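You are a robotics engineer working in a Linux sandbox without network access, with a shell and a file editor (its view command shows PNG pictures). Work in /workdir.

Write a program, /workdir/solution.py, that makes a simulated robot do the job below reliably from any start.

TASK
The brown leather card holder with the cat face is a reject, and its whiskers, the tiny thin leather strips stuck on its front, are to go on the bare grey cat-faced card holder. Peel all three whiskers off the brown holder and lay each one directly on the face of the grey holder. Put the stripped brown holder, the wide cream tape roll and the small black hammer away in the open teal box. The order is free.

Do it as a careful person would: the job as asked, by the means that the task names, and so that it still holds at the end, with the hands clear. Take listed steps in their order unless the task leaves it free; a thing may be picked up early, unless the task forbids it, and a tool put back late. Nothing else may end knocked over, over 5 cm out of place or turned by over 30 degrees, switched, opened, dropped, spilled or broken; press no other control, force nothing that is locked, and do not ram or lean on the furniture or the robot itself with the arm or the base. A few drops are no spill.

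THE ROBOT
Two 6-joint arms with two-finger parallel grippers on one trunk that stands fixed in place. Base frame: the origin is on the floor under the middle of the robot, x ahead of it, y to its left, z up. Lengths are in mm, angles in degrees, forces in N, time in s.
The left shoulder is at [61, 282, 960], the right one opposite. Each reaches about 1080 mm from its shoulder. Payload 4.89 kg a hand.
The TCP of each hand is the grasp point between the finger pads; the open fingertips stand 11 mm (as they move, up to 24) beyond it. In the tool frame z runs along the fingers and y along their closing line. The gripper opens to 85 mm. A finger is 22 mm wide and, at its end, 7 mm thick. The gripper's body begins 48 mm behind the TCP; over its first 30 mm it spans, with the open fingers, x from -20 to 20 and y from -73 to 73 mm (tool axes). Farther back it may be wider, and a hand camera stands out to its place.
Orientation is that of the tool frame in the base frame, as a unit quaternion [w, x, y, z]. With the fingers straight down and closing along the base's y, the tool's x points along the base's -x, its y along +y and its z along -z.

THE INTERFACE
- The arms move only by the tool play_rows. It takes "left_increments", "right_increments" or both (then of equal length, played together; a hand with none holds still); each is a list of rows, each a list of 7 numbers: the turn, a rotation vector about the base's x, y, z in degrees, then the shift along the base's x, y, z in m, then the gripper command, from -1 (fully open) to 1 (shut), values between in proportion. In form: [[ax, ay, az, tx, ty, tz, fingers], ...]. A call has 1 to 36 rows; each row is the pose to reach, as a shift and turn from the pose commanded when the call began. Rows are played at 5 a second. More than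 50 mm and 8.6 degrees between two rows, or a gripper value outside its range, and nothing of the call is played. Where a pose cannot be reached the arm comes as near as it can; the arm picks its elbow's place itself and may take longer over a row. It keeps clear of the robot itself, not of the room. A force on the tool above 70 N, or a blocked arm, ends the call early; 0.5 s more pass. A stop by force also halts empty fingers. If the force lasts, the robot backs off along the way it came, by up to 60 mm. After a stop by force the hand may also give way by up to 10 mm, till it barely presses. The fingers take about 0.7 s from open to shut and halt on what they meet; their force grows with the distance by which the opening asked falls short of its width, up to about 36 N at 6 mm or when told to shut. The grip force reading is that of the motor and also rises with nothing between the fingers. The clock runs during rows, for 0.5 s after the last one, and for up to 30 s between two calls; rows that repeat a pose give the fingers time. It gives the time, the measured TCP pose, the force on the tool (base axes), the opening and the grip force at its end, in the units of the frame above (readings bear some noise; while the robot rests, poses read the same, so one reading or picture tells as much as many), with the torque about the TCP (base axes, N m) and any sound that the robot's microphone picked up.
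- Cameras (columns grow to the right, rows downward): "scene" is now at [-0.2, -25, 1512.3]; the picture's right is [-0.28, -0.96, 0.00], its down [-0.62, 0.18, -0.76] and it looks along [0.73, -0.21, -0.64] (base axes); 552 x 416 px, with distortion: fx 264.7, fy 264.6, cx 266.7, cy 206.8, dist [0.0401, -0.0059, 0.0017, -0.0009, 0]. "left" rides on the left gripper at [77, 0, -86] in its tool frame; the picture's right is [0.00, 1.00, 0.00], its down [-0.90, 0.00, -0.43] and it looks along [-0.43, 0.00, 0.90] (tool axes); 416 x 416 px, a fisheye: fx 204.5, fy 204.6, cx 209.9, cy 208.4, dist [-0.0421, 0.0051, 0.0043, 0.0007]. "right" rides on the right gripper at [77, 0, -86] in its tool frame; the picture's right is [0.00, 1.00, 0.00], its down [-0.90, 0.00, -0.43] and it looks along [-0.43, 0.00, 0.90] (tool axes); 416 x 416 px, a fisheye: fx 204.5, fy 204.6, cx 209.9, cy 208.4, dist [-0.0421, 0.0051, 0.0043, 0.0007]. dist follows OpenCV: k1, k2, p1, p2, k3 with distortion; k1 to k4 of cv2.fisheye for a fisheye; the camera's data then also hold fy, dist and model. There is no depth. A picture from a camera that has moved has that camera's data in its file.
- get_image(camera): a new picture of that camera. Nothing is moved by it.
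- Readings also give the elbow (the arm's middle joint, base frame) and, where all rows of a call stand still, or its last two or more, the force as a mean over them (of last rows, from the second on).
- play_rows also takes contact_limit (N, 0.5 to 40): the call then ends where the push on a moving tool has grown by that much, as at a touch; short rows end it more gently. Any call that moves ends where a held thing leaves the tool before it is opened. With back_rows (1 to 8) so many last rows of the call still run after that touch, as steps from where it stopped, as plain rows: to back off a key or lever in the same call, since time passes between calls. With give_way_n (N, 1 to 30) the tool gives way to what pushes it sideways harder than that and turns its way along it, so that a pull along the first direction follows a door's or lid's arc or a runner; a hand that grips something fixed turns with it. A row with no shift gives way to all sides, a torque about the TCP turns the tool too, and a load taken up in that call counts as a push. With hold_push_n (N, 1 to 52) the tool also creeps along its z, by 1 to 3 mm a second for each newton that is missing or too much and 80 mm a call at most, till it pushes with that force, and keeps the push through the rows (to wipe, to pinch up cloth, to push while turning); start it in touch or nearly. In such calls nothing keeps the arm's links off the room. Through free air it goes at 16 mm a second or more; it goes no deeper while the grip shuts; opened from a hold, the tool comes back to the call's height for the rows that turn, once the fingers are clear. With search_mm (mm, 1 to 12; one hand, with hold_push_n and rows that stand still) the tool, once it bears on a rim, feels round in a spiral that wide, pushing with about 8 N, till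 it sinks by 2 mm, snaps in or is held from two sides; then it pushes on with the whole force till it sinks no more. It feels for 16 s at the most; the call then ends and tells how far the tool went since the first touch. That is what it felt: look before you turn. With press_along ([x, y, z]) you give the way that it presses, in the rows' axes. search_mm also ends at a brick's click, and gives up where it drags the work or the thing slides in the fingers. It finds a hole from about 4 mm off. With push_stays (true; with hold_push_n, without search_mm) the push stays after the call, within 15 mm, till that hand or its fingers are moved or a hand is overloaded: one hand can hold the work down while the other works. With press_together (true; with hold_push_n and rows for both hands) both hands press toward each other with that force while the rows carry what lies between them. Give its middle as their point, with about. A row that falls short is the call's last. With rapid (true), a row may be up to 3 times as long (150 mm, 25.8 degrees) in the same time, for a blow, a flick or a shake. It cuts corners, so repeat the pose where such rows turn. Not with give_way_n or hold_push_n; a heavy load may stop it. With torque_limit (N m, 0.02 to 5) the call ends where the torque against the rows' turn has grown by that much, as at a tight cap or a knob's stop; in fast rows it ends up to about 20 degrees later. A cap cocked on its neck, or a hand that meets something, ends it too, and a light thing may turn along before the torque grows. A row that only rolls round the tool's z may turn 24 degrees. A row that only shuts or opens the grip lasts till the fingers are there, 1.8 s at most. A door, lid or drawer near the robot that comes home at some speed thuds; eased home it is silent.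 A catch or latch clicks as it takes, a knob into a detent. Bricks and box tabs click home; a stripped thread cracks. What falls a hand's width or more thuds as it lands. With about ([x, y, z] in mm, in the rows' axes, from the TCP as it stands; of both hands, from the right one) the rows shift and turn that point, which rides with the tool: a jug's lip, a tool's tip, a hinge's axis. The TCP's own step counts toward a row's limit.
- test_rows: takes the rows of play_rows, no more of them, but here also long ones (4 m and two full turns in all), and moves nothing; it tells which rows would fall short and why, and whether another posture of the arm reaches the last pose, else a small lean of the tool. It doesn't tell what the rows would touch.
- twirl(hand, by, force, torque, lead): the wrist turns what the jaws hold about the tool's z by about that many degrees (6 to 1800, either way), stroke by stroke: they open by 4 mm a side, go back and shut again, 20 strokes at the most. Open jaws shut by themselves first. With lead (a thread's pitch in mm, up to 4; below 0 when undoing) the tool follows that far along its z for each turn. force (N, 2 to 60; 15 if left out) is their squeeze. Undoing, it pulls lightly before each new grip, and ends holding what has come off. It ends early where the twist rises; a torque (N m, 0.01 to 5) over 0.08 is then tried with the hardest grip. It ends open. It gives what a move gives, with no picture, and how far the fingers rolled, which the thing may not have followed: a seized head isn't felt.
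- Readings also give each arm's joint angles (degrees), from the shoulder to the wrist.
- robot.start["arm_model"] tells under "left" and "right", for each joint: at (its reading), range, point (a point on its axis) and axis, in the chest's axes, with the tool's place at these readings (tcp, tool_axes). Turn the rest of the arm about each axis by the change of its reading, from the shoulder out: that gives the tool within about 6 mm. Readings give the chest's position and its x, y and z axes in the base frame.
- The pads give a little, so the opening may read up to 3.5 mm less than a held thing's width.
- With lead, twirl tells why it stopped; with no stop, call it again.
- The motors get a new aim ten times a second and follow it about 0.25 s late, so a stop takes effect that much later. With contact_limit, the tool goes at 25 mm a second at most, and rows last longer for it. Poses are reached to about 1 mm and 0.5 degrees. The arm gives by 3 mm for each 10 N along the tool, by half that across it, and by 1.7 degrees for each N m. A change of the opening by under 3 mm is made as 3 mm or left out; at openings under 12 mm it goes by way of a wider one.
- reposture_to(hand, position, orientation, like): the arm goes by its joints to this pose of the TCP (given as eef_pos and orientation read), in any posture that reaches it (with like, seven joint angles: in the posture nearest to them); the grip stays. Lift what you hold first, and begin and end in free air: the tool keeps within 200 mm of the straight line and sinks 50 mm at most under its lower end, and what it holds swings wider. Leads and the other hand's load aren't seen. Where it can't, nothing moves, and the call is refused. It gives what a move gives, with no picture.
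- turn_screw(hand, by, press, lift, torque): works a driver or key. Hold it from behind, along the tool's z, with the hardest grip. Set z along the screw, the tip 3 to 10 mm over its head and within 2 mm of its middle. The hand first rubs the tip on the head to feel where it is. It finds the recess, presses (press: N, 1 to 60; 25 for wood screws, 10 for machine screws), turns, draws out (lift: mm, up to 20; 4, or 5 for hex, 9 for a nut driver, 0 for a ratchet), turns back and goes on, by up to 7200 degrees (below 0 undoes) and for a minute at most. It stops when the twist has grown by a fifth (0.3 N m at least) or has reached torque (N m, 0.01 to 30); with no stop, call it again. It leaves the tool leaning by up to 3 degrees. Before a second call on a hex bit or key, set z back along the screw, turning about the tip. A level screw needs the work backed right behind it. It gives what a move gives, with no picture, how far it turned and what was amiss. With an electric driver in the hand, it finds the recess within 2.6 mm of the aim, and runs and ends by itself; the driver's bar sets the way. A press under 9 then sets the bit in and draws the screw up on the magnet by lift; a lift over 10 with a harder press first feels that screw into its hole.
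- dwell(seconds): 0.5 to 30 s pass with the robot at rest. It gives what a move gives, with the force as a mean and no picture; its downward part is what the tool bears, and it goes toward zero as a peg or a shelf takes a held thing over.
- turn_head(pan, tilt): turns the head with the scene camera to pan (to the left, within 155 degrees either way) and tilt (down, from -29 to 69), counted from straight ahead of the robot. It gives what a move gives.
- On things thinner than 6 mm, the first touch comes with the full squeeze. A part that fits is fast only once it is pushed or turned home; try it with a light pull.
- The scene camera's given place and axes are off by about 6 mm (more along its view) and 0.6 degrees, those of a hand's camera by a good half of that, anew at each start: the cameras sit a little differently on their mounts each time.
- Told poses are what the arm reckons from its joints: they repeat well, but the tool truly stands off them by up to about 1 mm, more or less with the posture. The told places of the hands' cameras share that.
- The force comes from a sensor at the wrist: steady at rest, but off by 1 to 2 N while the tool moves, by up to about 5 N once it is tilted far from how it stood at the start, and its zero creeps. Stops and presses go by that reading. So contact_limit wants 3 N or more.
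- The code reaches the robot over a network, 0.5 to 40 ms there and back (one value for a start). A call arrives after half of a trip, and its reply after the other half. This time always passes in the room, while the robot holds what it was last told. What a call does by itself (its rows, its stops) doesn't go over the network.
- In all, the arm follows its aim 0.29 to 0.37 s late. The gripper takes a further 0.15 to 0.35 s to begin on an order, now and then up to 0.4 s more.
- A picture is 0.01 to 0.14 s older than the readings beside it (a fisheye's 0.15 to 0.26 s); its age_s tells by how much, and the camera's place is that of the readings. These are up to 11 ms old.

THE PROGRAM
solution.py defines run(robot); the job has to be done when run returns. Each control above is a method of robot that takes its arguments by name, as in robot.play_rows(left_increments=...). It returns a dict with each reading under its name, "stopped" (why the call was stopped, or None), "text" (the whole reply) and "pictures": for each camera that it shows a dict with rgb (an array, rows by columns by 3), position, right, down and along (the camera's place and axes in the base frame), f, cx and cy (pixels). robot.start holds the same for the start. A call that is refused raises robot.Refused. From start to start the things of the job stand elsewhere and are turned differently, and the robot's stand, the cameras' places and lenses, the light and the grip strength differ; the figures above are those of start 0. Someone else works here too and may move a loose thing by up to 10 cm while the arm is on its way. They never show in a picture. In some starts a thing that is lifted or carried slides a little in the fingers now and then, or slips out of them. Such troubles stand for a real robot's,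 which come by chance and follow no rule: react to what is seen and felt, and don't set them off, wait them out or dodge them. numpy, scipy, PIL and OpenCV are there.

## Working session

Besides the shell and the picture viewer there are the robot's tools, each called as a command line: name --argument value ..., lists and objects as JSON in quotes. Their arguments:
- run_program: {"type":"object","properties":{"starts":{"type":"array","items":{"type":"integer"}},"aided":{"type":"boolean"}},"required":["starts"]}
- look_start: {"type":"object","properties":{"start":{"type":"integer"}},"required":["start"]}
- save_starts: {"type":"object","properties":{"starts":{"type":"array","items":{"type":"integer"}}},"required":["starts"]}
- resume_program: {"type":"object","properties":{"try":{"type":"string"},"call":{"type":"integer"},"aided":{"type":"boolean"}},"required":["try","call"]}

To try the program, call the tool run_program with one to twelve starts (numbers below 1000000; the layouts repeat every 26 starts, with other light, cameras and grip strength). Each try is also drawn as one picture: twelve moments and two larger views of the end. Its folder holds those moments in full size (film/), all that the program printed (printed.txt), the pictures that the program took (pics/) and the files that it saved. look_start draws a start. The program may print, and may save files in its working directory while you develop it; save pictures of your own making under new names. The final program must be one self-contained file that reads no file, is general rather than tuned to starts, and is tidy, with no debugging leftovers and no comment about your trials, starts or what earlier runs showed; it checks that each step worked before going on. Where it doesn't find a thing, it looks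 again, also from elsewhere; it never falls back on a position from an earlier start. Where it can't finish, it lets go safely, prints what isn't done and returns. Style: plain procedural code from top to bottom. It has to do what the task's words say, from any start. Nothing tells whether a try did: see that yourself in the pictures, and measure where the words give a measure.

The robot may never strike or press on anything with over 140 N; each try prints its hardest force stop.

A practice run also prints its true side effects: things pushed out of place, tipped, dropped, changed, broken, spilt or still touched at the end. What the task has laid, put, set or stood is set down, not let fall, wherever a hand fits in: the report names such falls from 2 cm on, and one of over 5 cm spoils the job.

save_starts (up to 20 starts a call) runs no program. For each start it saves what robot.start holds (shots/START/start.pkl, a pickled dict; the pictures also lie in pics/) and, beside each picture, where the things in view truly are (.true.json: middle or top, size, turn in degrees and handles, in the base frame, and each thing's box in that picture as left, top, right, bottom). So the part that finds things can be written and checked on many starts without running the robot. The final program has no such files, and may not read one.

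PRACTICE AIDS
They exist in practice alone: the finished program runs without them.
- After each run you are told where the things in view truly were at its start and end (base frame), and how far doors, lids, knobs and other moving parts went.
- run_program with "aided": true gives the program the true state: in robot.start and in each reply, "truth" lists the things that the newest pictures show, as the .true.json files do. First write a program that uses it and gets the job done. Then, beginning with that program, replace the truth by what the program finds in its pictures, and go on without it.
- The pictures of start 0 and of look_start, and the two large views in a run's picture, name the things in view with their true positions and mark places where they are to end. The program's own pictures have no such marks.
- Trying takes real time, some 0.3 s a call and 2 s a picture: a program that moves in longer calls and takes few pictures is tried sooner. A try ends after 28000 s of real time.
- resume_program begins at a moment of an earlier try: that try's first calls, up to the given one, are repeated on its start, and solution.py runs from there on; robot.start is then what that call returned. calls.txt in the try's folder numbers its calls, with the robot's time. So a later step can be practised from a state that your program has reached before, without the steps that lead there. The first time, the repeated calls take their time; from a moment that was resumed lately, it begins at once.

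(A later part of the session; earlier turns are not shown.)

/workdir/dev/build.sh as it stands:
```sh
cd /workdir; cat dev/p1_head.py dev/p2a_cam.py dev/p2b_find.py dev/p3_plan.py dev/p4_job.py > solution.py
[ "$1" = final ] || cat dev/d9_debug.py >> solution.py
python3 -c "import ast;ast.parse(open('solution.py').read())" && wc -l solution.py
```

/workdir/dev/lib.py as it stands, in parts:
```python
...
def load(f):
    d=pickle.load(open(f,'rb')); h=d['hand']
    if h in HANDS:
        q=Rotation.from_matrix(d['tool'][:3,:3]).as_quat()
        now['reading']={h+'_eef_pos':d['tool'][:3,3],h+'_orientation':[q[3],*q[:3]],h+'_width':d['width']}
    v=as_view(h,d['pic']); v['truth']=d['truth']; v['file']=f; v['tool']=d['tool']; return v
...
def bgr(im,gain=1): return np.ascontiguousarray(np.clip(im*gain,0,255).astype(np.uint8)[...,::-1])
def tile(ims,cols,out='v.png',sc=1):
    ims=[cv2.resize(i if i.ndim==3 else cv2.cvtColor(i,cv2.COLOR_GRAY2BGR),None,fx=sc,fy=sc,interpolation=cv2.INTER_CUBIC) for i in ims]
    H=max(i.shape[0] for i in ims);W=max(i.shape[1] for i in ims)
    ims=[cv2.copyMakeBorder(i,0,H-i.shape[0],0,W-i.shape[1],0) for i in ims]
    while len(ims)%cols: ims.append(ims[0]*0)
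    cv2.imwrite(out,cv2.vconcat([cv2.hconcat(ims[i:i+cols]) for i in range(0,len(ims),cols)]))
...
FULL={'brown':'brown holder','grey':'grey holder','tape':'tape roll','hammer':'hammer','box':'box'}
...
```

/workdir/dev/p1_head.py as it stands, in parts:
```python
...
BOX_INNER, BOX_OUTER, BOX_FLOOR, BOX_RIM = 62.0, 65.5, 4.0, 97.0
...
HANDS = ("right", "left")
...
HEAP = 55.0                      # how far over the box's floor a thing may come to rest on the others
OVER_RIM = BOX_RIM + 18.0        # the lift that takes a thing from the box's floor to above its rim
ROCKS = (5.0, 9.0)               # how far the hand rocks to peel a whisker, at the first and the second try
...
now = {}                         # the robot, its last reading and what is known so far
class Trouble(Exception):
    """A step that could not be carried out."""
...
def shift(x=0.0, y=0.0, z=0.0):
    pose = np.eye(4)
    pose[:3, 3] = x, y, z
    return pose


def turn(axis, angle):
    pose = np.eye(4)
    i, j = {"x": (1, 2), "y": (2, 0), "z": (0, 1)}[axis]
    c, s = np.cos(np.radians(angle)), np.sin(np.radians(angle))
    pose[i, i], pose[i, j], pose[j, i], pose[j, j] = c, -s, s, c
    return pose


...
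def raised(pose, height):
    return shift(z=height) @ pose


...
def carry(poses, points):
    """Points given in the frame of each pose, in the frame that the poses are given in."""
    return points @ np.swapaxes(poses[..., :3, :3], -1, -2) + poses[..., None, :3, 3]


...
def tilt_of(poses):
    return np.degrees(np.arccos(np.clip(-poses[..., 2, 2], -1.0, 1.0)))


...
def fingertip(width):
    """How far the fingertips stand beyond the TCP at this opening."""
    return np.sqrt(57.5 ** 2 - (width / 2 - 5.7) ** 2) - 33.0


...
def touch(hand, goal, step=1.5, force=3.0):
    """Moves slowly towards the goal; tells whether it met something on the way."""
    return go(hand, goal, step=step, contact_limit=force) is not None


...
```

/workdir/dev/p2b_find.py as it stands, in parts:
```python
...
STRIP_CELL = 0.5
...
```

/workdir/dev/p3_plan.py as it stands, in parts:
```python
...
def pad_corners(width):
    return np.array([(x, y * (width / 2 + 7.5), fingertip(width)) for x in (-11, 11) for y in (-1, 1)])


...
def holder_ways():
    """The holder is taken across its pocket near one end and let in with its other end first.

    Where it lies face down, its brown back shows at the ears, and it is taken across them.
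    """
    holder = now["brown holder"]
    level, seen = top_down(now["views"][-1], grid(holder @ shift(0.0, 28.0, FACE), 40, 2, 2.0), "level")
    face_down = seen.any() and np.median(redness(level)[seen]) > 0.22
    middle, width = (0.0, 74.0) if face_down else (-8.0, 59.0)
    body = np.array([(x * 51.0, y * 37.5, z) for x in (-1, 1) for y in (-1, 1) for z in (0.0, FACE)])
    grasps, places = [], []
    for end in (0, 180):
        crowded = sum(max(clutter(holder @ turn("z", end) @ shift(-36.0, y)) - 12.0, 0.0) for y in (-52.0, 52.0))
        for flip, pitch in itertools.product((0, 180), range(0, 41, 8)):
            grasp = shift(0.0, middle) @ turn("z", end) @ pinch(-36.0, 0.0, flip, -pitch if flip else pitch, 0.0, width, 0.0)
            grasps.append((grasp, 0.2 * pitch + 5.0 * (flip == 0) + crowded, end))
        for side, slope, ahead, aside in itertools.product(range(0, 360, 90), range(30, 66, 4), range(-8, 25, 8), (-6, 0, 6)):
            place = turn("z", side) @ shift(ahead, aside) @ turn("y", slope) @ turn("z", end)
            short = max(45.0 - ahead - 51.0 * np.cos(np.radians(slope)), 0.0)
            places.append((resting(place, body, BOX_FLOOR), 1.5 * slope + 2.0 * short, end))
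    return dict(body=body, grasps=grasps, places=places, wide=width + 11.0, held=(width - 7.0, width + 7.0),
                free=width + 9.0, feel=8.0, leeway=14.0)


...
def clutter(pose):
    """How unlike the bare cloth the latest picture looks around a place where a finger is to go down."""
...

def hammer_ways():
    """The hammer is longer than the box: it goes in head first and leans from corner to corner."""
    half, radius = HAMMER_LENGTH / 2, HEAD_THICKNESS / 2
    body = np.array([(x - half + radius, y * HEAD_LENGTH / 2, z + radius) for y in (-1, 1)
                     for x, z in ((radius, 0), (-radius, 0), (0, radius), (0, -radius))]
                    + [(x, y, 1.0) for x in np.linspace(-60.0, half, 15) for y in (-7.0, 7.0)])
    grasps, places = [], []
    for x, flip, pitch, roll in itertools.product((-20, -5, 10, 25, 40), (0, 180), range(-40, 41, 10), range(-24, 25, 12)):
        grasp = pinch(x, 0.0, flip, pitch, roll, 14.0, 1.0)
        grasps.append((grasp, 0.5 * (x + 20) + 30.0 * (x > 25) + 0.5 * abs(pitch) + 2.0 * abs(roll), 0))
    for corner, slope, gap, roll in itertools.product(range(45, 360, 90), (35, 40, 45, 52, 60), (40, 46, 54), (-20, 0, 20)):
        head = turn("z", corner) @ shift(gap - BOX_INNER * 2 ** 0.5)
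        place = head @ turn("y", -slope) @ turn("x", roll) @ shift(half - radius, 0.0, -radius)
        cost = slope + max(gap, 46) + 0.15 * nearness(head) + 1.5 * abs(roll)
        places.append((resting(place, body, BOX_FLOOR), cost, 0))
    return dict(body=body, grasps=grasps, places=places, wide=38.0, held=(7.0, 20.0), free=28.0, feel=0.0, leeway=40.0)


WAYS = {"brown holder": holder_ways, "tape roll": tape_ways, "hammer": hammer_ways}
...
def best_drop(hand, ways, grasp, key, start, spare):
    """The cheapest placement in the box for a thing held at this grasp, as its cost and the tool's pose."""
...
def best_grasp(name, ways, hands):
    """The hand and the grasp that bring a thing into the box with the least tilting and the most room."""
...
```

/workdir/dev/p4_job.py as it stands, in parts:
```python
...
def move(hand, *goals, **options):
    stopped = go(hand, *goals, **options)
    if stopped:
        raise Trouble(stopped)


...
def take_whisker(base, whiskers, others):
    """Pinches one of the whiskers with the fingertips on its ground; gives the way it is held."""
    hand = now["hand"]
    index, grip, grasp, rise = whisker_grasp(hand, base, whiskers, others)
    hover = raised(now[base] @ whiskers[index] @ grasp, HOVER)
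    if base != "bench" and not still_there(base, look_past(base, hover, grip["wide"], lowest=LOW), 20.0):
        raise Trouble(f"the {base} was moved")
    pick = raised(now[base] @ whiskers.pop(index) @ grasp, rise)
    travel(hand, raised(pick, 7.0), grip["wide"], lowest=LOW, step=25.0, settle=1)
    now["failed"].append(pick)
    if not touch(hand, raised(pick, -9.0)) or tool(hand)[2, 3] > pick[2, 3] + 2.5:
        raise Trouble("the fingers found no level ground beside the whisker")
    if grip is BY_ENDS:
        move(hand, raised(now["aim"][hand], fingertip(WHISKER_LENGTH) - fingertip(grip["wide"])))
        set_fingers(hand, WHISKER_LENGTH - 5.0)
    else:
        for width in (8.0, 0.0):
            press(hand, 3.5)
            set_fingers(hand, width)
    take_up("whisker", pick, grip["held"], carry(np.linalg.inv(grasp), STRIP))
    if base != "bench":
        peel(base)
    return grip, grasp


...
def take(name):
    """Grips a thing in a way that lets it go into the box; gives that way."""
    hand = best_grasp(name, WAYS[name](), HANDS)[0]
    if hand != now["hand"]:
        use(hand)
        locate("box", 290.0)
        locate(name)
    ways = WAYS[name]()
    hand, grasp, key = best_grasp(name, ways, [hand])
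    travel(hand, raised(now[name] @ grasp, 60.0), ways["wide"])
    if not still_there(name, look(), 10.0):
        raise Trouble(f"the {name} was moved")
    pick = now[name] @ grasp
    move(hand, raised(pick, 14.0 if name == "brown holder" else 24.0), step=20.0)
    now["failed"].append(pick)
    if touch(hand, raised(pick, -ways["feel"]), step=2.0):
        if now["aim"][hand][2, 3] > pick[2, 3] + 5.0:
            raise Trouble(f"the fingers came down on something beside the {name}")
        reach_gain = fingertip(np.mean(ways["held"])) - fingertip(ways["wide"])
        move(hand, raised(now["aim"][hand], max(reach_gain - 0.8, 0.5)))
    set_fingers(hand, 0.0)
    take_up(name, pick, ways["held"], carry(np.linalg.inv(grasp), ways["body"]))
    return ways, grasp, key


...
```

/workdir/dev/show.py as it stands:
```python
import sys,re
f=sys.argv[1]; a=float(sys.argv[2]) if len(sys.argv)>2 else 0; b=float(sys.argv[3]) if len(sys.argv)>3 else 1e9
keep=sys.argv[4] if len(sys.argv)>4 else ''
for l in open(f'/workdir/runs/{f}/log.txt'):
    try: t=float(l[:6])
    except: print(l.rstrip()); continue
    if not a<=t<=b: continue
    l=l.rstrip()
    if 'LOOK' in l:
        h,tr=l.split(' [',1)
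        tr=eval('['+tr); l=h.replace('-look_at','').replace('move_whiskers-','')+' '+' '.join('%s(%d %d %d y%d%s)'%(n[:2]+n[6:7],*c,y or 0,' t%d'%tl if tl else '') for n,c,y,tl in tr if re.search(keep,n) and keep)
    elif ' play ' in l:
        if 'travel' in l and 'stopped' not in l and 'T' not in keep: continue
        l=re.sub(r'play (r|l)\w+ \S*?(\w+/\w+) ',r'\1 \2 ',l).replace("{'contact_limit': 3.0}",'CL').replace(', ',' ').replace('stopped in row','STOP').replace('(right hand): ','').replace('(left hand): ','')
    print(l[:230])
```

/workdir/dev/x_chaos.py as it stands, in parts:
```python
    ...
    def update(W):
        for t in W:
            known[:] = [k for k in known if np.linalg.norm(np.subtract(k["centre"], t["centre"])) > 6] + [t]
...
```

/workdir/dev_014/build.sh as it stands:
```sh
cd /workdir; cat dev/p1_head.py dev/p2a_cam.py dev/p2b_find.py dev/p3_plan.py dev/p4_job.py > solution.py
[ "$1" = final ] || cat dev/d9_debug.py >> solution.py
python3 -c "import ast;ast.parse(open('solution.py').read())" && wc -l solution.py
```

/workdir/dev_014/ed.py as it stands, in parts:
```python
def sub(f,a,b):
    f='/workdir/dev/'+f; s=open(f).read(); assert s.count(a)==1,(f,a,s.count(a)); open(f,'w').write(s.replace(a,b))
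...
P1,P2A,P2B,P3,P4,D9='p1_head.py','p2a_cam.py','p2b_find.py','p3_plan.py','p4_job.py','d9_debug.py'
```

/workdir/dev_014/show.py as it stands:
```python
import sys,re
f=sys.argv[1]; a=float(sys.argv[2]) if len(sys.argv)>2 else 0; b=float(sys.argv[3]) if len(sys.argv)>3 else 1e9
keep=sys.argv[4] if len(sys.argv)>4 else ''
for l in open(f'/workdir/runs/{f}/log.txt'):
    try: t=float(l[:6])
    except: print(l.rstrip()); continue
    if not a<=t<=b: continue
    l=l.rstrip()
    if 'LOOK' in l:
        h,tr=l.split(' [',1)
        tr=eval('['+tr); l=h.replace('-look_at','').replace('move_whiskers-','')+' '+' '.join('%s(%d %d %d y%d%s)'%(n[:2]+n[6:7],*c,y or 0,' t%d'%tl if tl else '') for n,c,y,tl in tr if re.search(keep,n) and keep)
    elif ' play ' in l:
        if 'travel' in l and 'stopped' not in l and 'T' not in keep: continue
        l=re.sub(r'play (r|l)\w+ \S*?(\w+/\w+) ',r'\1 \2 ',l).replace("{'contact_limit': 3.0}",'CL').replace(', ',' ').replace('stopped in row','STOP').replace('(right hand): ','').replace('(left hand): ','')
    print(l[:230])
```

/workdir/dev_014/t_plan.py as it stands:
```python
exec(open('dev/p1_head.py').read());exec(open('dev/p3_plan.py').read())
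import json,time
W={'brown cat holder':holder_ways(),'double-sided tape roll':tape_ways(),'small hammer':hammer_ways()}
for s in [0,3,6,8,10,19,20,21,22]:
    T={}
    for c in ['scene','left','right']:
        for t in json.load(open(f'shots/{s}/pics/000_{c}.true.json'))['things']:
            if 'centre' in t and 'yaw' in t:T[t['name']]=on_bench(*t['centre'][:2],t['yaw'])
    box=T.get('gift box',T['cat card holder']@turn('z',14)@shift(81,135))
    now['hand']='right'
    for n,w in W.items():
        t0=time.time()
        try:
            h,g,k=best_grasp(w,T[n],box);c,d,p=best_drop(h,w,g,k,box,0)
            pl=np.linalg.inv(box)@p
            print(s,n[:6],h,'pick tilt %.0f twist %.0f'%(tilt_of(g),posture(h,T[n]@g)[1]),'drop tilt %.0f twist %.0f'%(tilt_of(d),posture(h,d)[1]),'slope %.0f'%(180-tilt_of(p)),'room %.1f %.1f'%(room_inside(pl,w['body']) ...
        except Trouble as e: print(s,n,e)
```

```bash
cd /workdir; cat dev/d9_debug.py; cat dev/x_stress.py; cat dev/t_bench2.py; cat dev/t_bench.py; cat dev/lib.py; ls /tmp/bench.pk
```

```text
import pickle, time, traceback
_log = open("log.txt", "w")
def _say(*a):
    print("%6.1f" % now["reading"]["time_s"], *a, file=_log, flush=True)
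def _who():
    return "/".join(f.name for f in traceback.extract_stack()[:-2] if f.name in globals() and f.name[0] != "_" and f.name not in ("run", "attempt", "go", "move"))[-60:]
def _p(p): return "(%.1f %.1f %.1f y%.0f)" % (*p[:3, 3], yaw_of(p))
_play, _look, _spot, _fit, _strips, _still, _run, _recover, _cal = play, look, spot, fit_outline, strips, still_there, run, recover, calibrate
def play(hand, poses, **o):
    s = _play(hand, poses, **o); r = now["reading"]
    _say("play", hand, _who(), len(poses), o or "", r[hand + "_eef_pos"], "goal", np.round(poses[-1][:3, 3], 1).tolist(), "tilt %.0f" % tilt_of(poses[-1]), "F", r[hand + "_wrist_force"], "T", r[hand + "_wrist_torque"], "w", r[hand + "_width"], (s or "")[:60], [l for l in r["text"].splitlines() if "sound" in l or "hear" in l] or "")
    return s
def look():
    hand = now["hand"]; r = now["robot"].get_image(camera=hand); now["n"] = now.get("n", 0) + 1
    now["views"].append(as_view(hand, r["pictures"][hand]))
    tag = "%02d_%s" % (now["n"], _who().replace("/", "-")[-40:])
    pickle.dump({"pic": r["pictures"][hand], "truth": r.get("truth"), "hand": hand, "tool": tool(hand), "width": opening(hand), "now": {k: v for k, v in now.items() if k in SHAPES or k in ("mount", "load")}}, open(tag + ".pkl", "wb"))
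    _say("LOOK", tag, [(t["name"][:9], t.get("centre"), t.get("yaw"), t.get("tilt")) for t in r.get("truth") or [] if any(w in t["name"] for w in ("holder", "whisker", "tape roll", "hammer", "gift")) and "centre" in t])
    return now["views"][-1]
def spot(view, name, centre, radius):
    p, m = _spot(view, name, centre, radius); _say("  spot", name, _p(p), "%.2f" % m); return p, m
def strips(e, p, l):
    f = _strips(e, p, l); _say("  strips", [_p(x) for x in f]); return f
def still_there(name, view, slack):
    b = now[name]; m = _fit(view, name, b)[1]; s = _still(name, view, slack); _say("  still", name, _p(b), _p(now[name]), "%.2f" % m, s); return s
_stay = stayed_put
def stayed_put(name, slack):
    s = _stay(name, slack); p, m = _fit(now["views"][-1], name, now[name], 0.3); _say("  glance", name, "%.2f %.2f d%.1f" % (m, _fit(now["views"][-1], name, now[name], 1.0)[1], np.abs(carry(p, STRIP * 4) - carry(now[name], STRIP * 4)).max()), s); return s
_peel = peel
def peel(base):
    hand = now["hand"]; start = now["aim"][hand]; _peel(base); v = now["views"][-1]
    _say("  peel lifted %.2f stayed %.2f" % (_fit(v, base, tool(hand) @ np.linalg.inv(start) @ now[base], 0.3)[1], _fit(v, base, now[base], 0.3)[1]))
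def recover(t):
    _say("TROUBLE", t); _recover(t)
def calibrate(views):
    ok = _cal(views); m = now["mount"][views[0]["camera"]]; _say("  calibrate", ok, np.round(m[:3, 3], 1), np.round(Rotation.from_matrix(m[:3, :3]).as_rotvec(degrees=True), 2)); return ok
def run(robot):
    try: _run(robot)
    except Exception: print(traceback.format_exc()[-900:]); _say(traceback.format_exc())
    print("end %.0f s" % now["reading"]["time_s"])

_bring, _left = bring, {"whisker": 3, "brown holder": 1, "hammer": 1}
def bring(hand, goal, lowest):
    name = now["load"]["name"]
    if _left.get(name, 0) > 0:
        _left[name] -= 1
        back = at_height(now["aim"][hand], max(lowest - (0 if name == "whisker" else 40), now["aim"][hand][2, 3]))
        for k in range(9):
            _bring(hand, goal, lowest); _bring(hand, back, lowest)
    _bring(hand, goal, lowest)
exec(open('/workdir/dev/lib.py').read())
S=pickle.load(open('/tmp/bench.pk','rb'))
def floor_of(level):
    red=cv2.GaussianBlur(redness(level),(0,0),1.0)
    floor=(level[...,1]-level[...,2]>np.maximum(red+0.12,0.27)).astype(np.uint8)
    return cv2.dilate(cv2.erode(floor,disc(6.0)),disc(44.0))
def cueB(level,lo=0.02,sc=0.08):
    d=cv2.morphologyEx(cv2.GaussianBlur(level,(0,0),1.0),cv2.MORPH_BLACKHAT,disc(7.0))
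    return np.clip((d@np.float32([-1,.5,.5])-lo)/sc,0,1)*(floor_of(level)==0)
cues={'A':red_streaks,'B':cueB,'B2':lambda l:cueB(l,0.04,0.1)}
for name in sys.argv[1:]:
    cue=cues[name]; hit=miss=0; M=[]; FP=[]; E=[]
    for f,c,level,seen,W,B in S:
        level=level.astype(np.float32); P=grid(shift(*c,BENCH),110,110,STRIP_CELL); F=strips(cue(level)*seen,P,0.5)
        for t in B:
            x,y=((np.array(t['centre'][:2])-P[0,0,:2])/STRIP_CELL).astype(int)
            if seen[max(y-24,0):y+24,max(x-24,0):x+24].mean()<0.9: continue
            g=min([np.linalg.norm(p[:2,3]-t['centre'][:2]) for p in F]+[99])
            if g<8: hit+=1; E.append(g)
            else: M.append(f[5:].replace('_start','/')[:10]+' t%d'%t['tilt'])
        FP+=[(f,p[:2,3]) for p in F if min([np.linalg.norm(p[:2,3]-t['centre'][:2]) for t in W]+[99])>12]
    print(name,'hit',hit,'err %.1f %.1f'%(np.mean(E),np.max(E)),'miss',len(M),M,'FP',len(FP)); pickle.dump(FP,open('/tmp/fp_%s.pk'%name,'wb'))
exec(open('/workdir/dev/lib.py').read())
# collect views looking down from under 200 mm, with the true whiskers on the bench
S=[]; rng=np.random.default_rng(0)
for run in sorted(glob.glob('runs/01[2-9]_*')+glob.glob('runs/026_*')):
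    pos=neg=0
    for f in sorted(glob.glob(run+'/*.pkl')):
        d=pickle.load(open(f,'rb'))
        if 'now' not in d or not d.get('truth') or 'grey holder' not in d['now'] or d['width']<80: continue
        now['mount']=d['now']['mount']; v=load(f); e=camera_pose(v)
        if not 125<e[2,3]-BENCH<175: continue
        c=e[:2,3]+unit(e[:2,2])*28; W=[t for t in d['truth'] if 'whisker' in t['name']]
        B=[t for t in W if 748<t['centre'][2]<754.5 and np.abs(np.array(t['centre'][:2])-c).max()<90]
        if B and pos<6 or (not B and 'dropped' in f and neg<7) or (not B and neg<1):
            pos+=bool(B); neg+=not B
            level,seen=top_down(v,grid(shift(*c,BENCH),110,110,STRIP_CELL),'level'); S.append((f,c,level.astype(np.float16),seen,W,B))
pickle.dump(S,open('/tmp/bench.pk','wb')); print(len(S),sum(len(s[5]) for s in S))
import glob,pickle,time,json,os,sys
for f in sorted(glob.glob('/workdir/dev/p[1234]*.py')): exec(open(f).read())
now['mount']={}; now['stripped']=False
NAMES={'brown':'brown cat holder','grey':'cat card holder','tape':'double-sided tape roll','hammer':'small hammer','box':'gift box'}
def load(f):
    d=pickle.load(open(f,'rb')); h=d['hand']
    if h in HANDS:
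        q=Rotation.from_matrix(d['tool'][:3,:3]).as_quat()
        now['reading']={h+'_eef_pos':d['tool'][:3,3],h+'_orientation':[q[3],*q[:3]],h+'_width':d['width']}
    v=as_view(h,d['pic']); v['truth']=d['truth']; v['file']=f; v['tool']=d['tool']; return v
def truth(v,k):
    for t in v['truth'] or []:
        if t['name']==NAMES[k]: return on_bench(*t.get('centre',t.get('top'))[:2],t['yaw'])
def bgr(im,gain=1): return np.ascontiguousarray(np.clip(im*gain,0,255).astype(np.uint8)[...,::-1])
def tile(ims,cols,out='v.png',sc=1):
    ims=[cv2.resize(i if i.ndim==3 else cv2.cvtColor(i,cv2.COLOR_GRAY2BGR),None,fx=sc,fy=sc,interpolation=cv2.INTER_CUBIC) for i in ims]
    H=max(i.shape[0] for i in ims);W=max(i.shape[1] for i in ims)
    ims=[cv2.copyMakeBorder(i,0,H-i.shape[0],0,W-i.shape[1],0) for i in ims]
    while len(ims)%cols: ims.append(ims[0]*0)
    cv2.imwrite(out,cv2.vconcat([cv2.hconcat(ims[i:i+cols]) for i in range(0,len(ims),cols)]))
np.set_printoptions(precision=2,suppress=True,linewidth=160)
def start_views(s):
    d=pickle.load(open(f'/workdir/shots/{s}/start.pkl','rb')); now['reading']=d
    T={}
    for c in ['scene','left','right']:
        for t in json.load(open(f'/workdir/shots/{s}/pics/000_{c}.true.json'))['things']:
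            for k,n in NAMES.items():
                if t['name']==n: T[k]=on_bench(*t.get('centre',t.get('top'))[:2],t['yaw'])
    return [as_view(c,d['pictures'][c]) for c in ('scene','left','right')],T
FULL={'brown':'brown holder','grey':'grey holder','tape':'tape roll','hammer':'hammer','box':'box'}
def err(p,T,name):
    sym=SHAPES[name][1]
    return apart(p,T), 0 if sym==1 else (yaw_of(p)-yaw_of(T)+sym/2)%sym-sym/2
/tmp/bench.pk
```

```bash
cd /workdir; sh dev/build.sh; (OMP_NUM_THREADS=1 timeout 1500 python3 dev/t_bench2.py B > /tmp/B.txt 2>&1 &) ; (OMP_NUM_THREADS=1 timeout 1500 python3 dev/t_bench2.py B2 > /tmp/B2.txt 2>&1 &) ; sleep 5; python3 dev/show.py 026_start30 0 2000 'ham' | grep -n "take\|TROUBLE" | cut -c1-230 | tail -60
```

```text
1413 solution.py
210: 378.6 TROUBLE the brown holder is not where it was
225: 415.4 LOOK 48_put_away-take smh(944 -326 758 y-111)
228: 417.6 r put_away/take 3  [757.4 64.6 783.1] goal [757.7 64.8 782.7] tilt 40 F [2.2 0.9 0.5] T [-0.13 0.26 -0.23] w 85.3
229: 420.3 r take/touch 12 CL [757.3 64.6 767.9] goal [757.7 64.8 760.7] tilt 40 F [1.1 0.3 0.9] T [-0.07 0.21 -0.16] w 85.3 STOP 11 the force on the tool change
230: 421.3 r put_away/take 1  [757.2 64.7 771.5] goal [757.3 64.6 771.2] tilt 40 F [2.2 0.5 1.0] T [-0.06 0.3 -0.23] w 85.3
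231: 423.2 r take/set_fingers 6  [757.4 65.3 774.9] goal [757.3 64.6 771.2] tilt 40 F [0.9 -0.2 3.0] T [-0.12 0.32 -0.22] w 12.0 STOP 3 the held thing left the tool;
232: 423.2 TROUBLE the brown holder is not between the fingers
283: 519.9 LOOK 66_put_away-take-use smh(944 -326 758 y-111)
284: 526.8 LOOK 67_put_away-take-use smh(944 -326 758 y-111)
285: 530.9 LOOK 68_put_away-take-use smh(944 -326 758 y-111)
287: 533.8 LOOK 69_put_away-take-locate-follow smh(944 -326 758 y-111)
289: 535.8 LOOK 70_put_away-take-locate-follow smh(944 -326 758 y-111)
291: 539.3 LOOK 71_put_away-take smh(944 -326 758 y-111)
293: 540.5 l put_away/take 2  [818.4 111.6 804.6] goal [818.4 111.7 804.4] tilt 0 F [-0.1 -0.1 0.3] T [0.04 -0.02 0.03] w 22.4
294: 543.8 l take/touch 13 CL [818.3 111.3 780.9] goal [818.4 111.7 780.4] tilt 0 F [-0.3 0.1 0.2] T [-0.01 -0.06 0.03] w 22.4
295: 546.3 l take/set_fingers 6  [818.3 111.3 780.9] goal [818.4 111.7 780.4] tilt 0 F [-0.5 0.2 0.4] T [-0.01 -0.1 0.02] w 6.5
310: 576.8 LOOK 75_put_away-take-locate-follow smh(944 -326 758 y-111)
312: 580.1 LOOK 76_put_away-take-locate-follow smh(944 -326 758 y-111)
314: 583.8 LOOK 77_put_away-take smh(944 -326 758 y-111)
317: 585.9 r put_away/take 3  [766.3 69.7 781.5] goal [766.6 69.5 782.7] tilt 40 F [2.5 0.0 0.3] T [-0.07 0.29 -0.19] w 85.3
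318: 588.8 r take/touch 12 CL [766.4 69.9 764.5] goal [766.6 69.5 760.7] tilt 40 F [2.6 -0.4 1.5] T [-0.03 0.32 -0.14] w 85.3 STOP 12 the force on the tool change
319: 589.7 r put_away/take 1  [766.4 69.9 767.4] goal [766.4 69.9 767.8] tilt 40 F [1.8 0.1 0.4] T [-0.07 0.23 -0.13] w 85.3
320: 592.0 r take/set_fingers 6  [766.3 69.9 767.7] goal [766.4 69.9 767.8] tilt 40 F [1.8 0.1 0.3] T [-0.07 0.22 -0.11] w 74.9
370: 677.0 LOOK 93_put_away-take smh(944 -326 758 y-111)
372: 678.2 r put_away/take 2  [949.5 -313.3 801.9] goal [950.0 -313.4 801.7] tilt 30 F [0.0 -2.8 0.4] T [0.3 -0.01 0.12] w 38.5
373: 681.5 r take/touch 13 CL [949.5 -313.5 778.0] goal [950.0 -313.4 777.7] tilt 30 F [-0.2 -2.5 0.8] T [0.24 -0.03 0.09] w 38.5
374: 684.0 r take/set_fingers 6  [949.4 -313.5 778.1] goal [950.0 -313.4 777.7] tilt 30 F [-0.2 -2.3 1.2] T [0.33 -0.15 0.08] w 12.0
382: 710.6 TROUBLE stopped in row 9 (right hand): the held thing left the tool; the commanded pose is now the measured one
391: 733.4 LOOK 96_put_away-take smh(948 -186 758 y-38)
393: 734.6 r put_away/take 2  [966.2 -207.1 803.1] goal [966.6 -207.0 803.5] tilt 16 F [0.6 -1.4 0.4] T [0.17 0.09 0.07] w 38.0
394: 737.9 r take/touch 13 CL [966.6 -207.0 782.6] goal [966.6 -207.0 779.5] tilt 16 F [0.3 -1.3 0.2] T [0.11 0.05 0.06] w 38.0 STOP 13 the force on the tool change
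395: 738.8 r put_away/take 1  [966.2 -206.9 783.7] goal [966.6 -207.0 783.3] tilt 15 F [0.9 -1.3 0.6] T [0.12 0.13 0.06] w 38.0
396: 741.1 r take/set_fingers 6  [966.9 -207.0 789.3] goal [966.6 -207.0 783.3] tilt 15 F [-2.1 -2.6 9.4] T [0.27 0.08 0.09] w 0.0
397: 741.1 TROUBLE the hammer is not between the fingers
403: 754.5 LOOK 98_put_away-take smh(951 -183 758 y-37)
405: 755.7 r put_away/take 2  [969.9 -203.9 802.9] goal [969.9 -203.7 803.5] tilt 16 F [0.2 -1.2 0.5] T [0.13 0.04 0.06] w 38.5
406: 758.8 r take/touch 13 CL [969.8 -204.1 783.7] goal [969.9 -203.7 779.5] tilt 16 F [0.1 -1.0 0.5] T [0.12 0.01 0.06] w 38.5 STOP 13 the force on the tool change
407: 759.7 r put_away/take 1  [969.7 -203.9 785.2] goal [969.8 -204.1 784.4] tilt 15 F [0.0 -0.9 0.5] T [0.1 -0.03 0.05] w 38.5
408: 762.5 r take/set_fingers 6  [969.7 -204.0 789.0] goal [969.8 -204.1 784.4] tilt 15 F [-1.0 -1.6 7.2] T [0.18 0.19 0.09] w 0.0
409: 762.5 TROUBLE the hammer is not between the fingers
415: 776.4 LOOK 100_put_away-take smh(952 -182 758 y-36)
417: 777.6 r put_away/take 2  [944.5 -187.0 805.3] goal [944.2 -187.6 804.7] tilt 26 F [-0.5 -2.0 1.0] T [0.18 -0.07 0.02] w 38.5
418: 780.9 r take/touch 13 CL [944.3 -187.5 781.5] goal [944.2 -187.6 780.7] tilt 26 F [-0.2 -2.1 1.7] T [0.26 -0.02 0.05] w 38.5
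419: 783.4 r take/set_fingers 6  [944.3 -187.6 781.9] goal [944.2 -187.6 780.7] tilt 26 F [-0.5 -1.4 2.7] T [0.25 -0.09 0.06] w 13.5
421: 785.0 TROUBLE stopped in row 4 (right hand): the held thing left the tool; the commanded pose is now the measured one
427: 797.8 LOOK 102_put_away-take smh(954 -180 758 y-36)
430: 799.3 r put_away/take 2  [945.8 -185.2 805.3] goal [945.6 -185.4 804.7] tilt 26 F [-0.5 -1.3 0.2] T [0.15 -0.08 0.03] w 38.5
431: 802.9 r take/touch 13 CL [945.7 -185.1 781.6] goal [945.6 -185.4 780.7] tilt 26 F [0.0 -2.9 1.0] T [0.35 -0.03 0.07] w 38.5 STOP 13 the force on the tool change
432: 803.8 r put_away/take 1  [945.8 -185.1 781.8] goal [945.7 -185.1 782.3] tilt 26 F [0.1 -2.5 0.5] T [0.33 -0.02 0.08] w 38.5
433: 805.2 r take/set_fingers 6  [945.8 -186.7 786.9] goal [945.7 -185.1 782.3] tilt 26 F [-0.8 -2.5 2.5] T [0.27 -0.14 0.02] w 0.0 STOP 3 the held thing left the tool;
434: 805.2 TROUBLE the hammer is not between the fingers
440: 818.1 LOOK 104_put_away-take smh(957 -177 758 y-36)
442: 819.3 r put_away/take 2  [976.4 -195.9 803.1] goal [976.3 -196.5 803.5] tilt 16 F [1.1 -1.6 0.3] T [0.19 0.14 0.09] w 38.5
443: 820.9 r take/touch 13 CL [976.6 -196.0 797.9] goal [976.3 -196.5 779.5] tilt 16 F [0.4 -2.0 0.6] T [0.18 0.06 0.08] w 38.5 STOP 5 the force on the tool changed
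444: 820.9 TROUBLE the fingers came down on something beside the hammer
448: 829.1 LOOK 106_put_away-take smh(957 -177 758 y-36)
451: 830.5 r put_away/take 2  [948.3 -183.4 804.8] goal [949.1 -182.7 804.7] tilt 26 F [-0.2 -2.6 0.2] T [0.33 -0.05 0.06] w 38.0
452: 833.9 r take/touch 13 CL [948.2 -183.2 781.4] goal [949.1 -182.7 780.7] tilt 26 F [-0.4 -2.0 2.4] T [0.22 -0.04 0.05] w 38.0
453: 836.4 r take/set_fingers 6  [948.5 -183.5 781.2] goal [949.1 -182.7 780.7] tilt 26 F [-0.5 -2.6 2.4] T [0.29 -0.12 0.0] w 14.0
455: 837.7 TROUBLE stopped in row 4 (right hand): the held thing left the tool; the commanded pose is now the measured one
```

```bash
cd /workdir; cat dev/t_plan.py; cat dev/ed.py; cat /tmp/B.txt /tmp/B2.txt; cat dev/t_story.py
```

```text
exec(open('/workdir/dev/lib.py').read())
now.update({"brown holder":on_bench(609,114,-45),"grey holder":on_bench(720,-13,-59),"box":on_bench(873,25,-45),"stowed":[],"failed":[],"bench":shift(z=BENCH),"aim":{"right":shift(600,50,900)@pointing_down(0)}})
def W(x,y,a,z=FACE): return shift(x,y,z)@turn('z',a)
def show(ws):
    t=time.time(); i,grip,g,r=whisker_grasp('right','brown holder',ws,[])
    tip=(g@shift(0,0,fingertip(grip['wide'])))[:3,3]
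    print(i,'E' if grip is BY_ENDS else 'S','tip',tip[:2].round(1),'tilt %.0f rise %.1f cost %.1f %.2fs'%(tilt_of(g),r,now['cost'],time.time()-t)); return i,grip,g
ws=[W(27,-18.5,48),W(-25.5,-17,22),W(-25.5,3,-22)]; laid=[]
while ws:
    i,grip,g=show(ws); ws.pop(i); t=time.time(); laid.append(whisker_place('right',grip,g,laid)); print('  place',laid[-1][:2,3],yaw_of(laid[-1]).round(),'%.2f'%(time.time()-t))
for w in [W(-25,8,42),W(35,5,-59),W(20,3,-53),W(-35,5,65),W(3,4,72),W(1,1,140),W(6,-1,116),W(4,-3,119),W(0,-7,0),W(0,15,0),W(20,18,30),W(56,-10,90,0),W(60,-10,90,0),W(63,-10,90,0),W(58,-10,45,0),W(52,-10,0),W(66,-10,0,0),W(48,-10,90),W(0,28,0,0)]:
    print(w[:2,3],int(yaw_of(w)),end=' '); show([w])
def sub(f,a,b):
    f='/workdir/dev/'+f; s=open(f).read(); assert s.count(a)==1,(f,a,s.count(a)); open(f,'w').write(s.replace(a,b))
def between(f,a,b,new):
    f='/workdir/dev/'+f; s=open(f).read(); i=s.index(a); j=s.index(b,i) if b else len(s); open(f,'w').write(s[:i]+new+s[j:])
P1,P2A,P2B,P3,P4,D9='p1_head.py','p2a_cam.py','p2b_find.py','p3_plan.py','p4_job.py','d9_debug.py'
import re,sys,glob
for f in sorted(sum([glob.glob(f'/workdir/runs/{p}*/log.txt') for p in sys.argv[1:]],[])):
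    print('==',f.split('/')[-2]); known={}; out=''
    for l in open(f):
        if 'TROUBLE' in l: out+='\n%s ! %s'%(l[:6],re.sub(r'stopped in row.*hand\): ','',l[15:].strip())[:44])
        if 'take_whisker/set_fingers' in l or 'take/set_fingers' in l: out+=' <%s w%s>'%(l[:4].strip(),re.search(r' w ([\d.]+)',l)[1])
        if 'LOOK' in l and '\n' in out:
            for n,c,y,t in eval('['+l.split(' [',1)[1]):
                k=(n[:9],round(c[0]/6),round(c[1]/6))
                odd=c[2]<745 or (t or 0)>12
                if 'whi' in n or 'crook' in n:
                    if c[2]<762 and (odd or c[2]<755) and k not in known: known[k]=1; out+=' W(%d %d %d t%d)'%(*c,t)
                elif ('brown cat' in n or 'ham' in n) and 'follow' in l and k not in known: known[k]=1; out+=' %s(%d %d %d t%d)'%('H' if 'ham' in n else 'B',*c,t or 0)
    print(out)
```

```bash
cd /workdir; cat > /tmp/e.py <<'EOF'
exec(open('dev/ed.py').read())
sub(P3,'''        grasps.append((grasp, 0.5 * (x + 20) + 30.0 * (x > 25) + 0.5 * abs(pitch) + 2.0 * abs(roll), 0))
''','''        grasps.append((grasp, stations[x] + 0.5 * abs(pitch) + 2.0 * abs(roll), 0))
''')
sub(P3,'''    for x, flip, pitch, roll in itertools.product((-20, -5, 10, 25, 40), (0, 180), range(-40, 41, 10), range(-24, 25, 12)):
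''','''    stations = {x: cost + crowding(now["hammer"] @ shift(x), 24.0)
                for x, cost in ((-20, 0.0), (-5, 7.5), (10, 15.0), (25, 22.5), (40, 60.0))}
    for x, flip, pitch, roll in itertools.product(stations, (0, 180), range(-40, 41, 10), range(-24, 25, 12)):
''')
sub(P3,'''        crowded = sum(max(clutter(holder @ turn("z", end) @ shift(-36.0, y)) - 12.0, 0.0) for y in (-52.0, 52.0))
''','''        crowded = crowding(holder @ turn("z", end) @ shift(-36.0), 52.0)
''')
sub(P3,'''def hammer_ways():
''','''def crowding(pose, half):
    """The cost of what lies in the way of two fingers that go down this far to either side of a place."""
    return sum(max(clutter(pose @ shift(0.0, y)) - 12.0, 0.0) for y in (-half, half))


def hammer_ways():
''')
sub(P3,'wide=38.0, held=(7.0, 20.0), free=28.0','wide=28.0, held=(7.0, 20.0), free=28.0')
sub(P4,'''    move(hand, raised(pick, 14.0 if name == "brown holder" else 24.0), step=20.0)
    now["failed"].append(pick)
    if touch(hand, raised(pick, -ways["feel"]), step=2.0):
        if now["aim"][hand][2, 3] > pick[2, 3] + 5.0:
            raise Trouble(f"the fingers came down on something beside the {name}")
        reach_gain = fingertip(np.mean(ways["held"])) - fingertip(ways["wide"])
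        move(hand, raised(now["aim"][hand], max(reach_gain - 0.8, 0.5)))
''','''    now["failed"].append(pick)
    if touch(hand, raised(pick, 12.0), step=5.0, force=6.0) or touch(hand, raised(pick, -ways["feel"]), step=2.0):
        # The fingers reach farther as they close.
        open_, closed = (carry(pick, pad_corners(width))[:, 2].min() for width in (ways["wide"], np.mean(ways["held"])))
        if now["aim"][hand][2, 3] > pick[2, 3] + 5.0 + max(closed - open_, 0.0):
            raise Trouble(f"the fingers came down on something beside the {name}")
        move(hand, raised(now["aim"][hand], max(open_ - closed - 0.8, 0.0)))
''')
sub(P1,'OVER_RIM = BOX_RIM + 18.0','OVER_RIM = BOX_RIM + 26.0')
EOF
python3 /tmp/e.py; python3 - <<'EOF'
import pickle
L=pickle.load(open('/workdir/dev/layouts.pk','rb')); print(type(L), len(L)); k=list(L)[0] if isinstance(L,dict) else 0; print(k, str(L[k])[:600])
EOF
grep -l best_grasp dev/t_*.py; cat /tmp/B.txt /tmp/B2.txt
```

```text
<class 'dict'> 26
0 {'grey': array([[ 5.15038075e-01,  8.57167301e-01,  0.00000000e+00,
         7.20000000e+02],
       [-8.57167301e-01,  5.15038075e-01,  0.00000000e+00,
        -1.30000000e+01],
       [ 0.00000000e+00,  0.00000000e+00,  1.00000000e+00,
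         7.50000000e+02],
       [ 0.00000000e+00,  0.00000000e+00,  0.00000000e+00,
         1.00000000e+00]]), 'brown': array([[ 7.07106781e-01,  7.07106781e-01,  0.00000000e+00,
         6.09000000e+02],
       [-7.07106781e-01,  7.07106781e-01,  0.00000000e+00,
         1.14000000e+02],
       [ 0.00000000e+00,  0.00000000e+00,  1.00000000e+00,
         7.
dev/t_cover.py
dev/t_near.py
dev/t_stage.py
```

```bash
cd /workdir; cat dev/t_cover.py; cat > dev/t_all.py <<'EOF'
exec(open('/workdir/dev/lib.py').read())
L=pickle.load(open('/workdir/dev/layouts.pk','rb'))
clutter=lambda p:0.0
top_down=lambda v,p,l:(np.zeros(p.shape),np.ones(p.shape[:-1],bool))
for k in sorted(L):
    if len(sys.argv)>1 and str(k) not in sys.argv[1:]: continue
    now.update({FULL[n]:p for n,p in L[k].items()}); now.update(views=[0],failed=[],hand='right',stowed=[]); now['free place']=now['brown holder']
    out='%2d'%k
    for name in WAYS:
        w=WAYS[name]()
        for OVER_RIM in (115.0,123.0):
            try:
                h,g,key=best_grasp(name,w,HANDS); c,d=best_drop(h,w,g,key,now[name]@g,6.0); out+=' %s%s %3.0f t%2.0f/%2.0f'%(name[0],h[0],c,tilt_of(g),tilt_of(d))
            except Trouble: out+=' none'
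        out+=' |'
    print(out,flush=True)
EOF
timeout 550 python3 dev/t_all.py 20 3 0 25 30 13 7; cat /tmp/B.txt /tmp/B2.txt
```

```text
exec(open('/workdir/dev/lib.py').read())
import pickle
if not os.path.exists('dev/layouts.pk'):
    L={}
    for s in range(26): L[s]=start_views(s)[1]
    pickle.dump(L,open('dev/layouts.pk','wb'))
L=pickle.load(open('dev/layouts.pk','rb'))
clutter=lambda pose:0.0
k=sys.argv[1]; name=FULL[k]; N=int(sys.argv[2]); rng=np.random.default_rng(1); bad=[]; n=0; t=time.time(); costs=[]
for s,T in L.items():
    if 'box' not in T: T['box']=T['brown']@np.linalg.inv(L[7]['brown'])@L[7]['box']
    if k not in T: continue
    for i in range(N):
        now.update(failed=[],hand='right'); now['box']=T['box']; now[name]=T[k]
        if i:
            a=rng.uniform(0,6.28); r=rng.uniform(40,100); who=name if i%3 else 'box'
            now[who]=shift(r*np.cos(a),r*np.sin(a))@now[who]@turn('z',rng.uniform(-15,15))
        ways=WAYS[name]()
        if np.abs(carry(np.linalg.inv(now['box'])@now[name],ways['body'])[:,:2]).max(1).min()<BOX_OUTER+10: continue
        n+=1
        try:
            hand,grasp,key=best_grasp(name,ways,HANDS); costs.append((best_drop(hand,ways,grasp,key,6.0)[0],grasp[0,3]))
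        except Trouble: bad.append((s,i,who if i else '',np.round(now[name][:2,3]).tolist(),round(yaw_of(now[name])),np.round(now['box'][:2,3]).tolist()))
print(name,n,'bad',len(bad),'%.2fs each'%((time.time()-t)/n)); print(np.percentile(costs,[10,50,90,100],axis=0).T)
for b in bad[:14]: print(b)Traceback (most recent call last):
  File "/workdir/dev/t_all.py", line 13, in <module>
    h,g,key=best_grasp(name,w,HANDS); c,d=best_drop(h,w,g,key,now[name]@g,6.0); out+=' %s%s %3.0f t%2.0f/%2.0f'%(name[0],h[0],c,tilt_of(g),tilt_of(d))
            ~~~~~~~~~~^^^^^^^^^^^^^^
  File "<string>", line 151, in best_grasp
  File "<string>", line 121, in best_drop
KeyError: 'box'
```

```bash
cd /workdir; python3 - <<'EOF'
s=open('dev/t_all.py').read()
s=s.replace("    now.update({FULL","    if 'box' not in L[k]: L[k]['box']=L[k]['brown']@np.linalg.inv(L[7]['brown'])@L[7]['box']\n    for n in WAYS: now.pop(n,None)\n    now.update({FULL").replace("        w=WAYS[name]()","        if name not in now: continue\n        w=WAYS[name]()")
open('dev/t_all.py','w').write(s)
EOF
timeout 570 python3 dev/t_all.py; cat /tmp/B.txt /tmp/B2.txt
```

```text
 0 br  76 t32/14 br  76 t32/14 | tl  14 t 0/12 tl  14 t 0/12 | hr 114 t30/10 hr 114 t30/10 |
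 1 br  63 t40/ 2 br  63 t40/ 2 | tr  14 t 0/12 tr  14 t 0/12 | hr  98 t30/10 hr  98 t30/10 |
 2 br  63 t40/ 2 br  63 t40/ 2 | tr  14 t 0/12 tr  14 t 0/12 | hr  88 t40/ 5 hr  89 t40/ 0 |
 3 br  63 t40/ 2 br  63 t40/ 2 | tr  14 t 0/12 tr  14 t 0/12 | hr  90 t30/10 hr  90 t30/10 |
 4 br  69 t32/ 6 br  73 t32/14 | tr  21 t 0/18 tr  21 t 0/18 | hr 109 t30/10 hr 109 t30/10 |
 5 br  82 t24/18 br  82 t24/18 | tr  31 t15/23 tr  31 t15/23 | hr 106 t 0/45 hr 106 t 0/45 |
 6 br  77 t32/14 br  77 t32/14 | tr  24 t 0/24 tr  24 t 0/24 | hr 111 t30/10 hr 111 t30/10 |
 7 br  63 t40/ 2 br  63 t40/ 2 | tr  14 t 0/12 tr  14 t 0/12 | hr  94 t40/ 5 hr  95 t40/ 0 |
 8 br  63 t40/ 2 br  63 t40/ 2 | tr  14 t 0/12 tr  14 t 0/12 | hr  91 t40/ 5 hr  91 t40/ 5 |
 9 br  63 t40/ 2 br  63 t40/ 2 | tr  14 t 0/12 tr  14 t 0/12 | hr  88 t40/ 5 hr  88 t40/ 5 |
10 br  75 t32/10 br  75 t32/10 | tr  23 t 0/12 tl  14 t 0/12 | hl  88 t40/ 5 hl  88 t40/ 5 |
11 br  82 t24/18 br  82 t24/18 | tr  31 t15/23 tr  31 t15/23 | hr 107 t12/46 hr 107 t12/46 |
12 br  75 t32/10 bl  63 t40/ 2 | tl  14 t 0/12 tl  14 t 0/12 | hr 103 t30/10 hr 103 t30/10 |
13 br  75 t32/10 bl  63 t40/ 2 | tl  14 t 0/12 tl  14 t 0/12 | hr 110 t16/51 hr 110 t16/51 |
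14 br  63 t40/ 2 br  63 t40/ 2 | tr  14 t 0/12 tr  14 t 0/12 | hr  94 t30/10 hr  94 t30/10 |
15 br  69 t32/ 6 br  73 t32/14 | tr  21 t 0/18 tr  21 t 0/18 | hr 105 t30/10 hr 105 t30/10 |
16 br  75 t32/10 br  75 t32/10 | tr  23 t 0/12 tl  14 t 0/12 | hr 106 t30/10 hr 106 t30/10 |
17 br  75 t32/10 br  75 t32/10 | tr  23 t 0/12 tl  14 t 0/12 | hr 105 t10/30 hr 105 t10/30 |
18 br  75 t32/10 bl  63 t40/ 2 | tl  14 t 0/12 tl  14 t 0/12 | hr 104 t30/10 hr 104 t30/10 |
19 bl  63 t40/ 2 bl  63 t40/ 2 | tl  14 t 0/12 tl  14 t 0/12 | hr 113 t20/20 hr 115 t10/30 |
20 br  97 t24/30 br 101 t24/30 | tr  71 t30/35 tr  71 t30/35 | hr 134 t20/40 hr 134 t20/40 |
21 br  63 t40/ 2 br  63 t40/ 2 | tr  14 t 0/12 tr  14 t 0/12 | hr  91 t30/10 hr  91 t30/10 |
22 br  83 t24/22 br  83 t24/22 | tl  21 t 0/18 tl  21 t 0/18 | hr 116 t10/30 hr 116 t10/30 |
23 br  82 t24/18 br  82 t24/18 | tr  31 t15/23 tr  31 t15/23 | hr 106 t10/55 hr 106 t10/55 |
24 br  63 t40/ 2 br  63 t40/ 2 | tr  14 t 0/12 tr  14 t 0/12 | hr  87 t40/ 5 hr  87 t40/ 5 |
25 br  65 t32/ 6 br  65 t32/ 6 | tr  21 t 0/18 tr  21 t 0/18 | hr  91 t40/ 0 hr  91 t40/ 0 |
```

```bash
cd /workdir; sleep 200; cat /tmp/B.txt /tmp/B2.txt; ps aux | grep t_bench | head
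```

```text
B hit 52 err 1.8 7.2 miss 18 ['012/5/100_ t156', '012/5/105_ t156', '012/5/107_ t156', '012/5/109_ t156', '012/5/110_ t156', '012/5/115_ t156', '015/2/09_l t166', '015/2/10_t t166', '015/2/11_t t166', '015/2/12_t t166', '015/2/13_l t166', '015/2/14_t t166', '015/9/08_t t9', '015/9/09_t t9', '015/9/10_t t10', '026/25/21_ t171', '026/25/39_ t178', '026/25/60_ t178'] FP 723
B2 hit 50 err 1.7 4.5 miss 20 ['012/5/100_ t156', '012/5/105_ t156', '012/5/107_ t156', '012/5/109_ t156', '012/5/110_ t156', '012/5/115_ t156', '015/2/09_l t166', '015/2/10_t t166', '015/2/11_t t166', '015/2/12_t t166', '015/2/13_l t166', '015/2/14_t t166', '015/9/08_t t9', '015/9/09_t t9', '015/9/10_t t10', '026/25/21_ t171', '026/25/27_ t171', '026/25/38_ t178', '026/25/39_ t178', '026/25/60_ t178'] FP 527
agent    11898  0.0  0.0   4320  2680 ?        S    17:44   0:00 grep t_bench
```

```bash
cd /workdir; cat > dev/t_bench3.py <<'EOF'
exec(open('/workdir/dev/lib.py').read())
S={s[0]:s for s in pickle.load(open('/tmp/bench.pk','rb'))}
FP=pickle.load(open('/tmp/fp_%s.pk'%sys.argv[1],'rb')); rng=np.random.default_rng(int(sys.argv[2]) if len(sys.argv)>2 else 0)
def crop(f,p,h=30):
    _,c,level,seen,W,B=S[f]; im=np.exp(level.astype(np.float32))-6; im=im*(170/np.percentile(im[seen],85))
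    x,y=((np.array(p)-(np.array(c)-110))/STRIP_CELL).astype(int); im=cv2.copyMakeBorder(bgr(im),2*h,2*h,2*h,2*h,0)
    return im[y:y+4*h,x:x+4*h][::-1].copy()
ims=[crop(*FP[i]) for i in rng.permutation(len(FP))[:40]]
P=[(f,t) for f,s in S.items() for t in s[5]]
for f,t in P[::3][:30]:
    im=crop(f,t['centre'][:2]); cv2.putText(im,'%s t%d'%(f[5:].replace('_start','/')[:6],t['tilt']),(1,10),0,0.38,(0,255,255)); ims.append(im)
tile(ims,10,sc=1.1)
EOF
python3 dev/t_bench3.py B2
```

```text
(no output)
```

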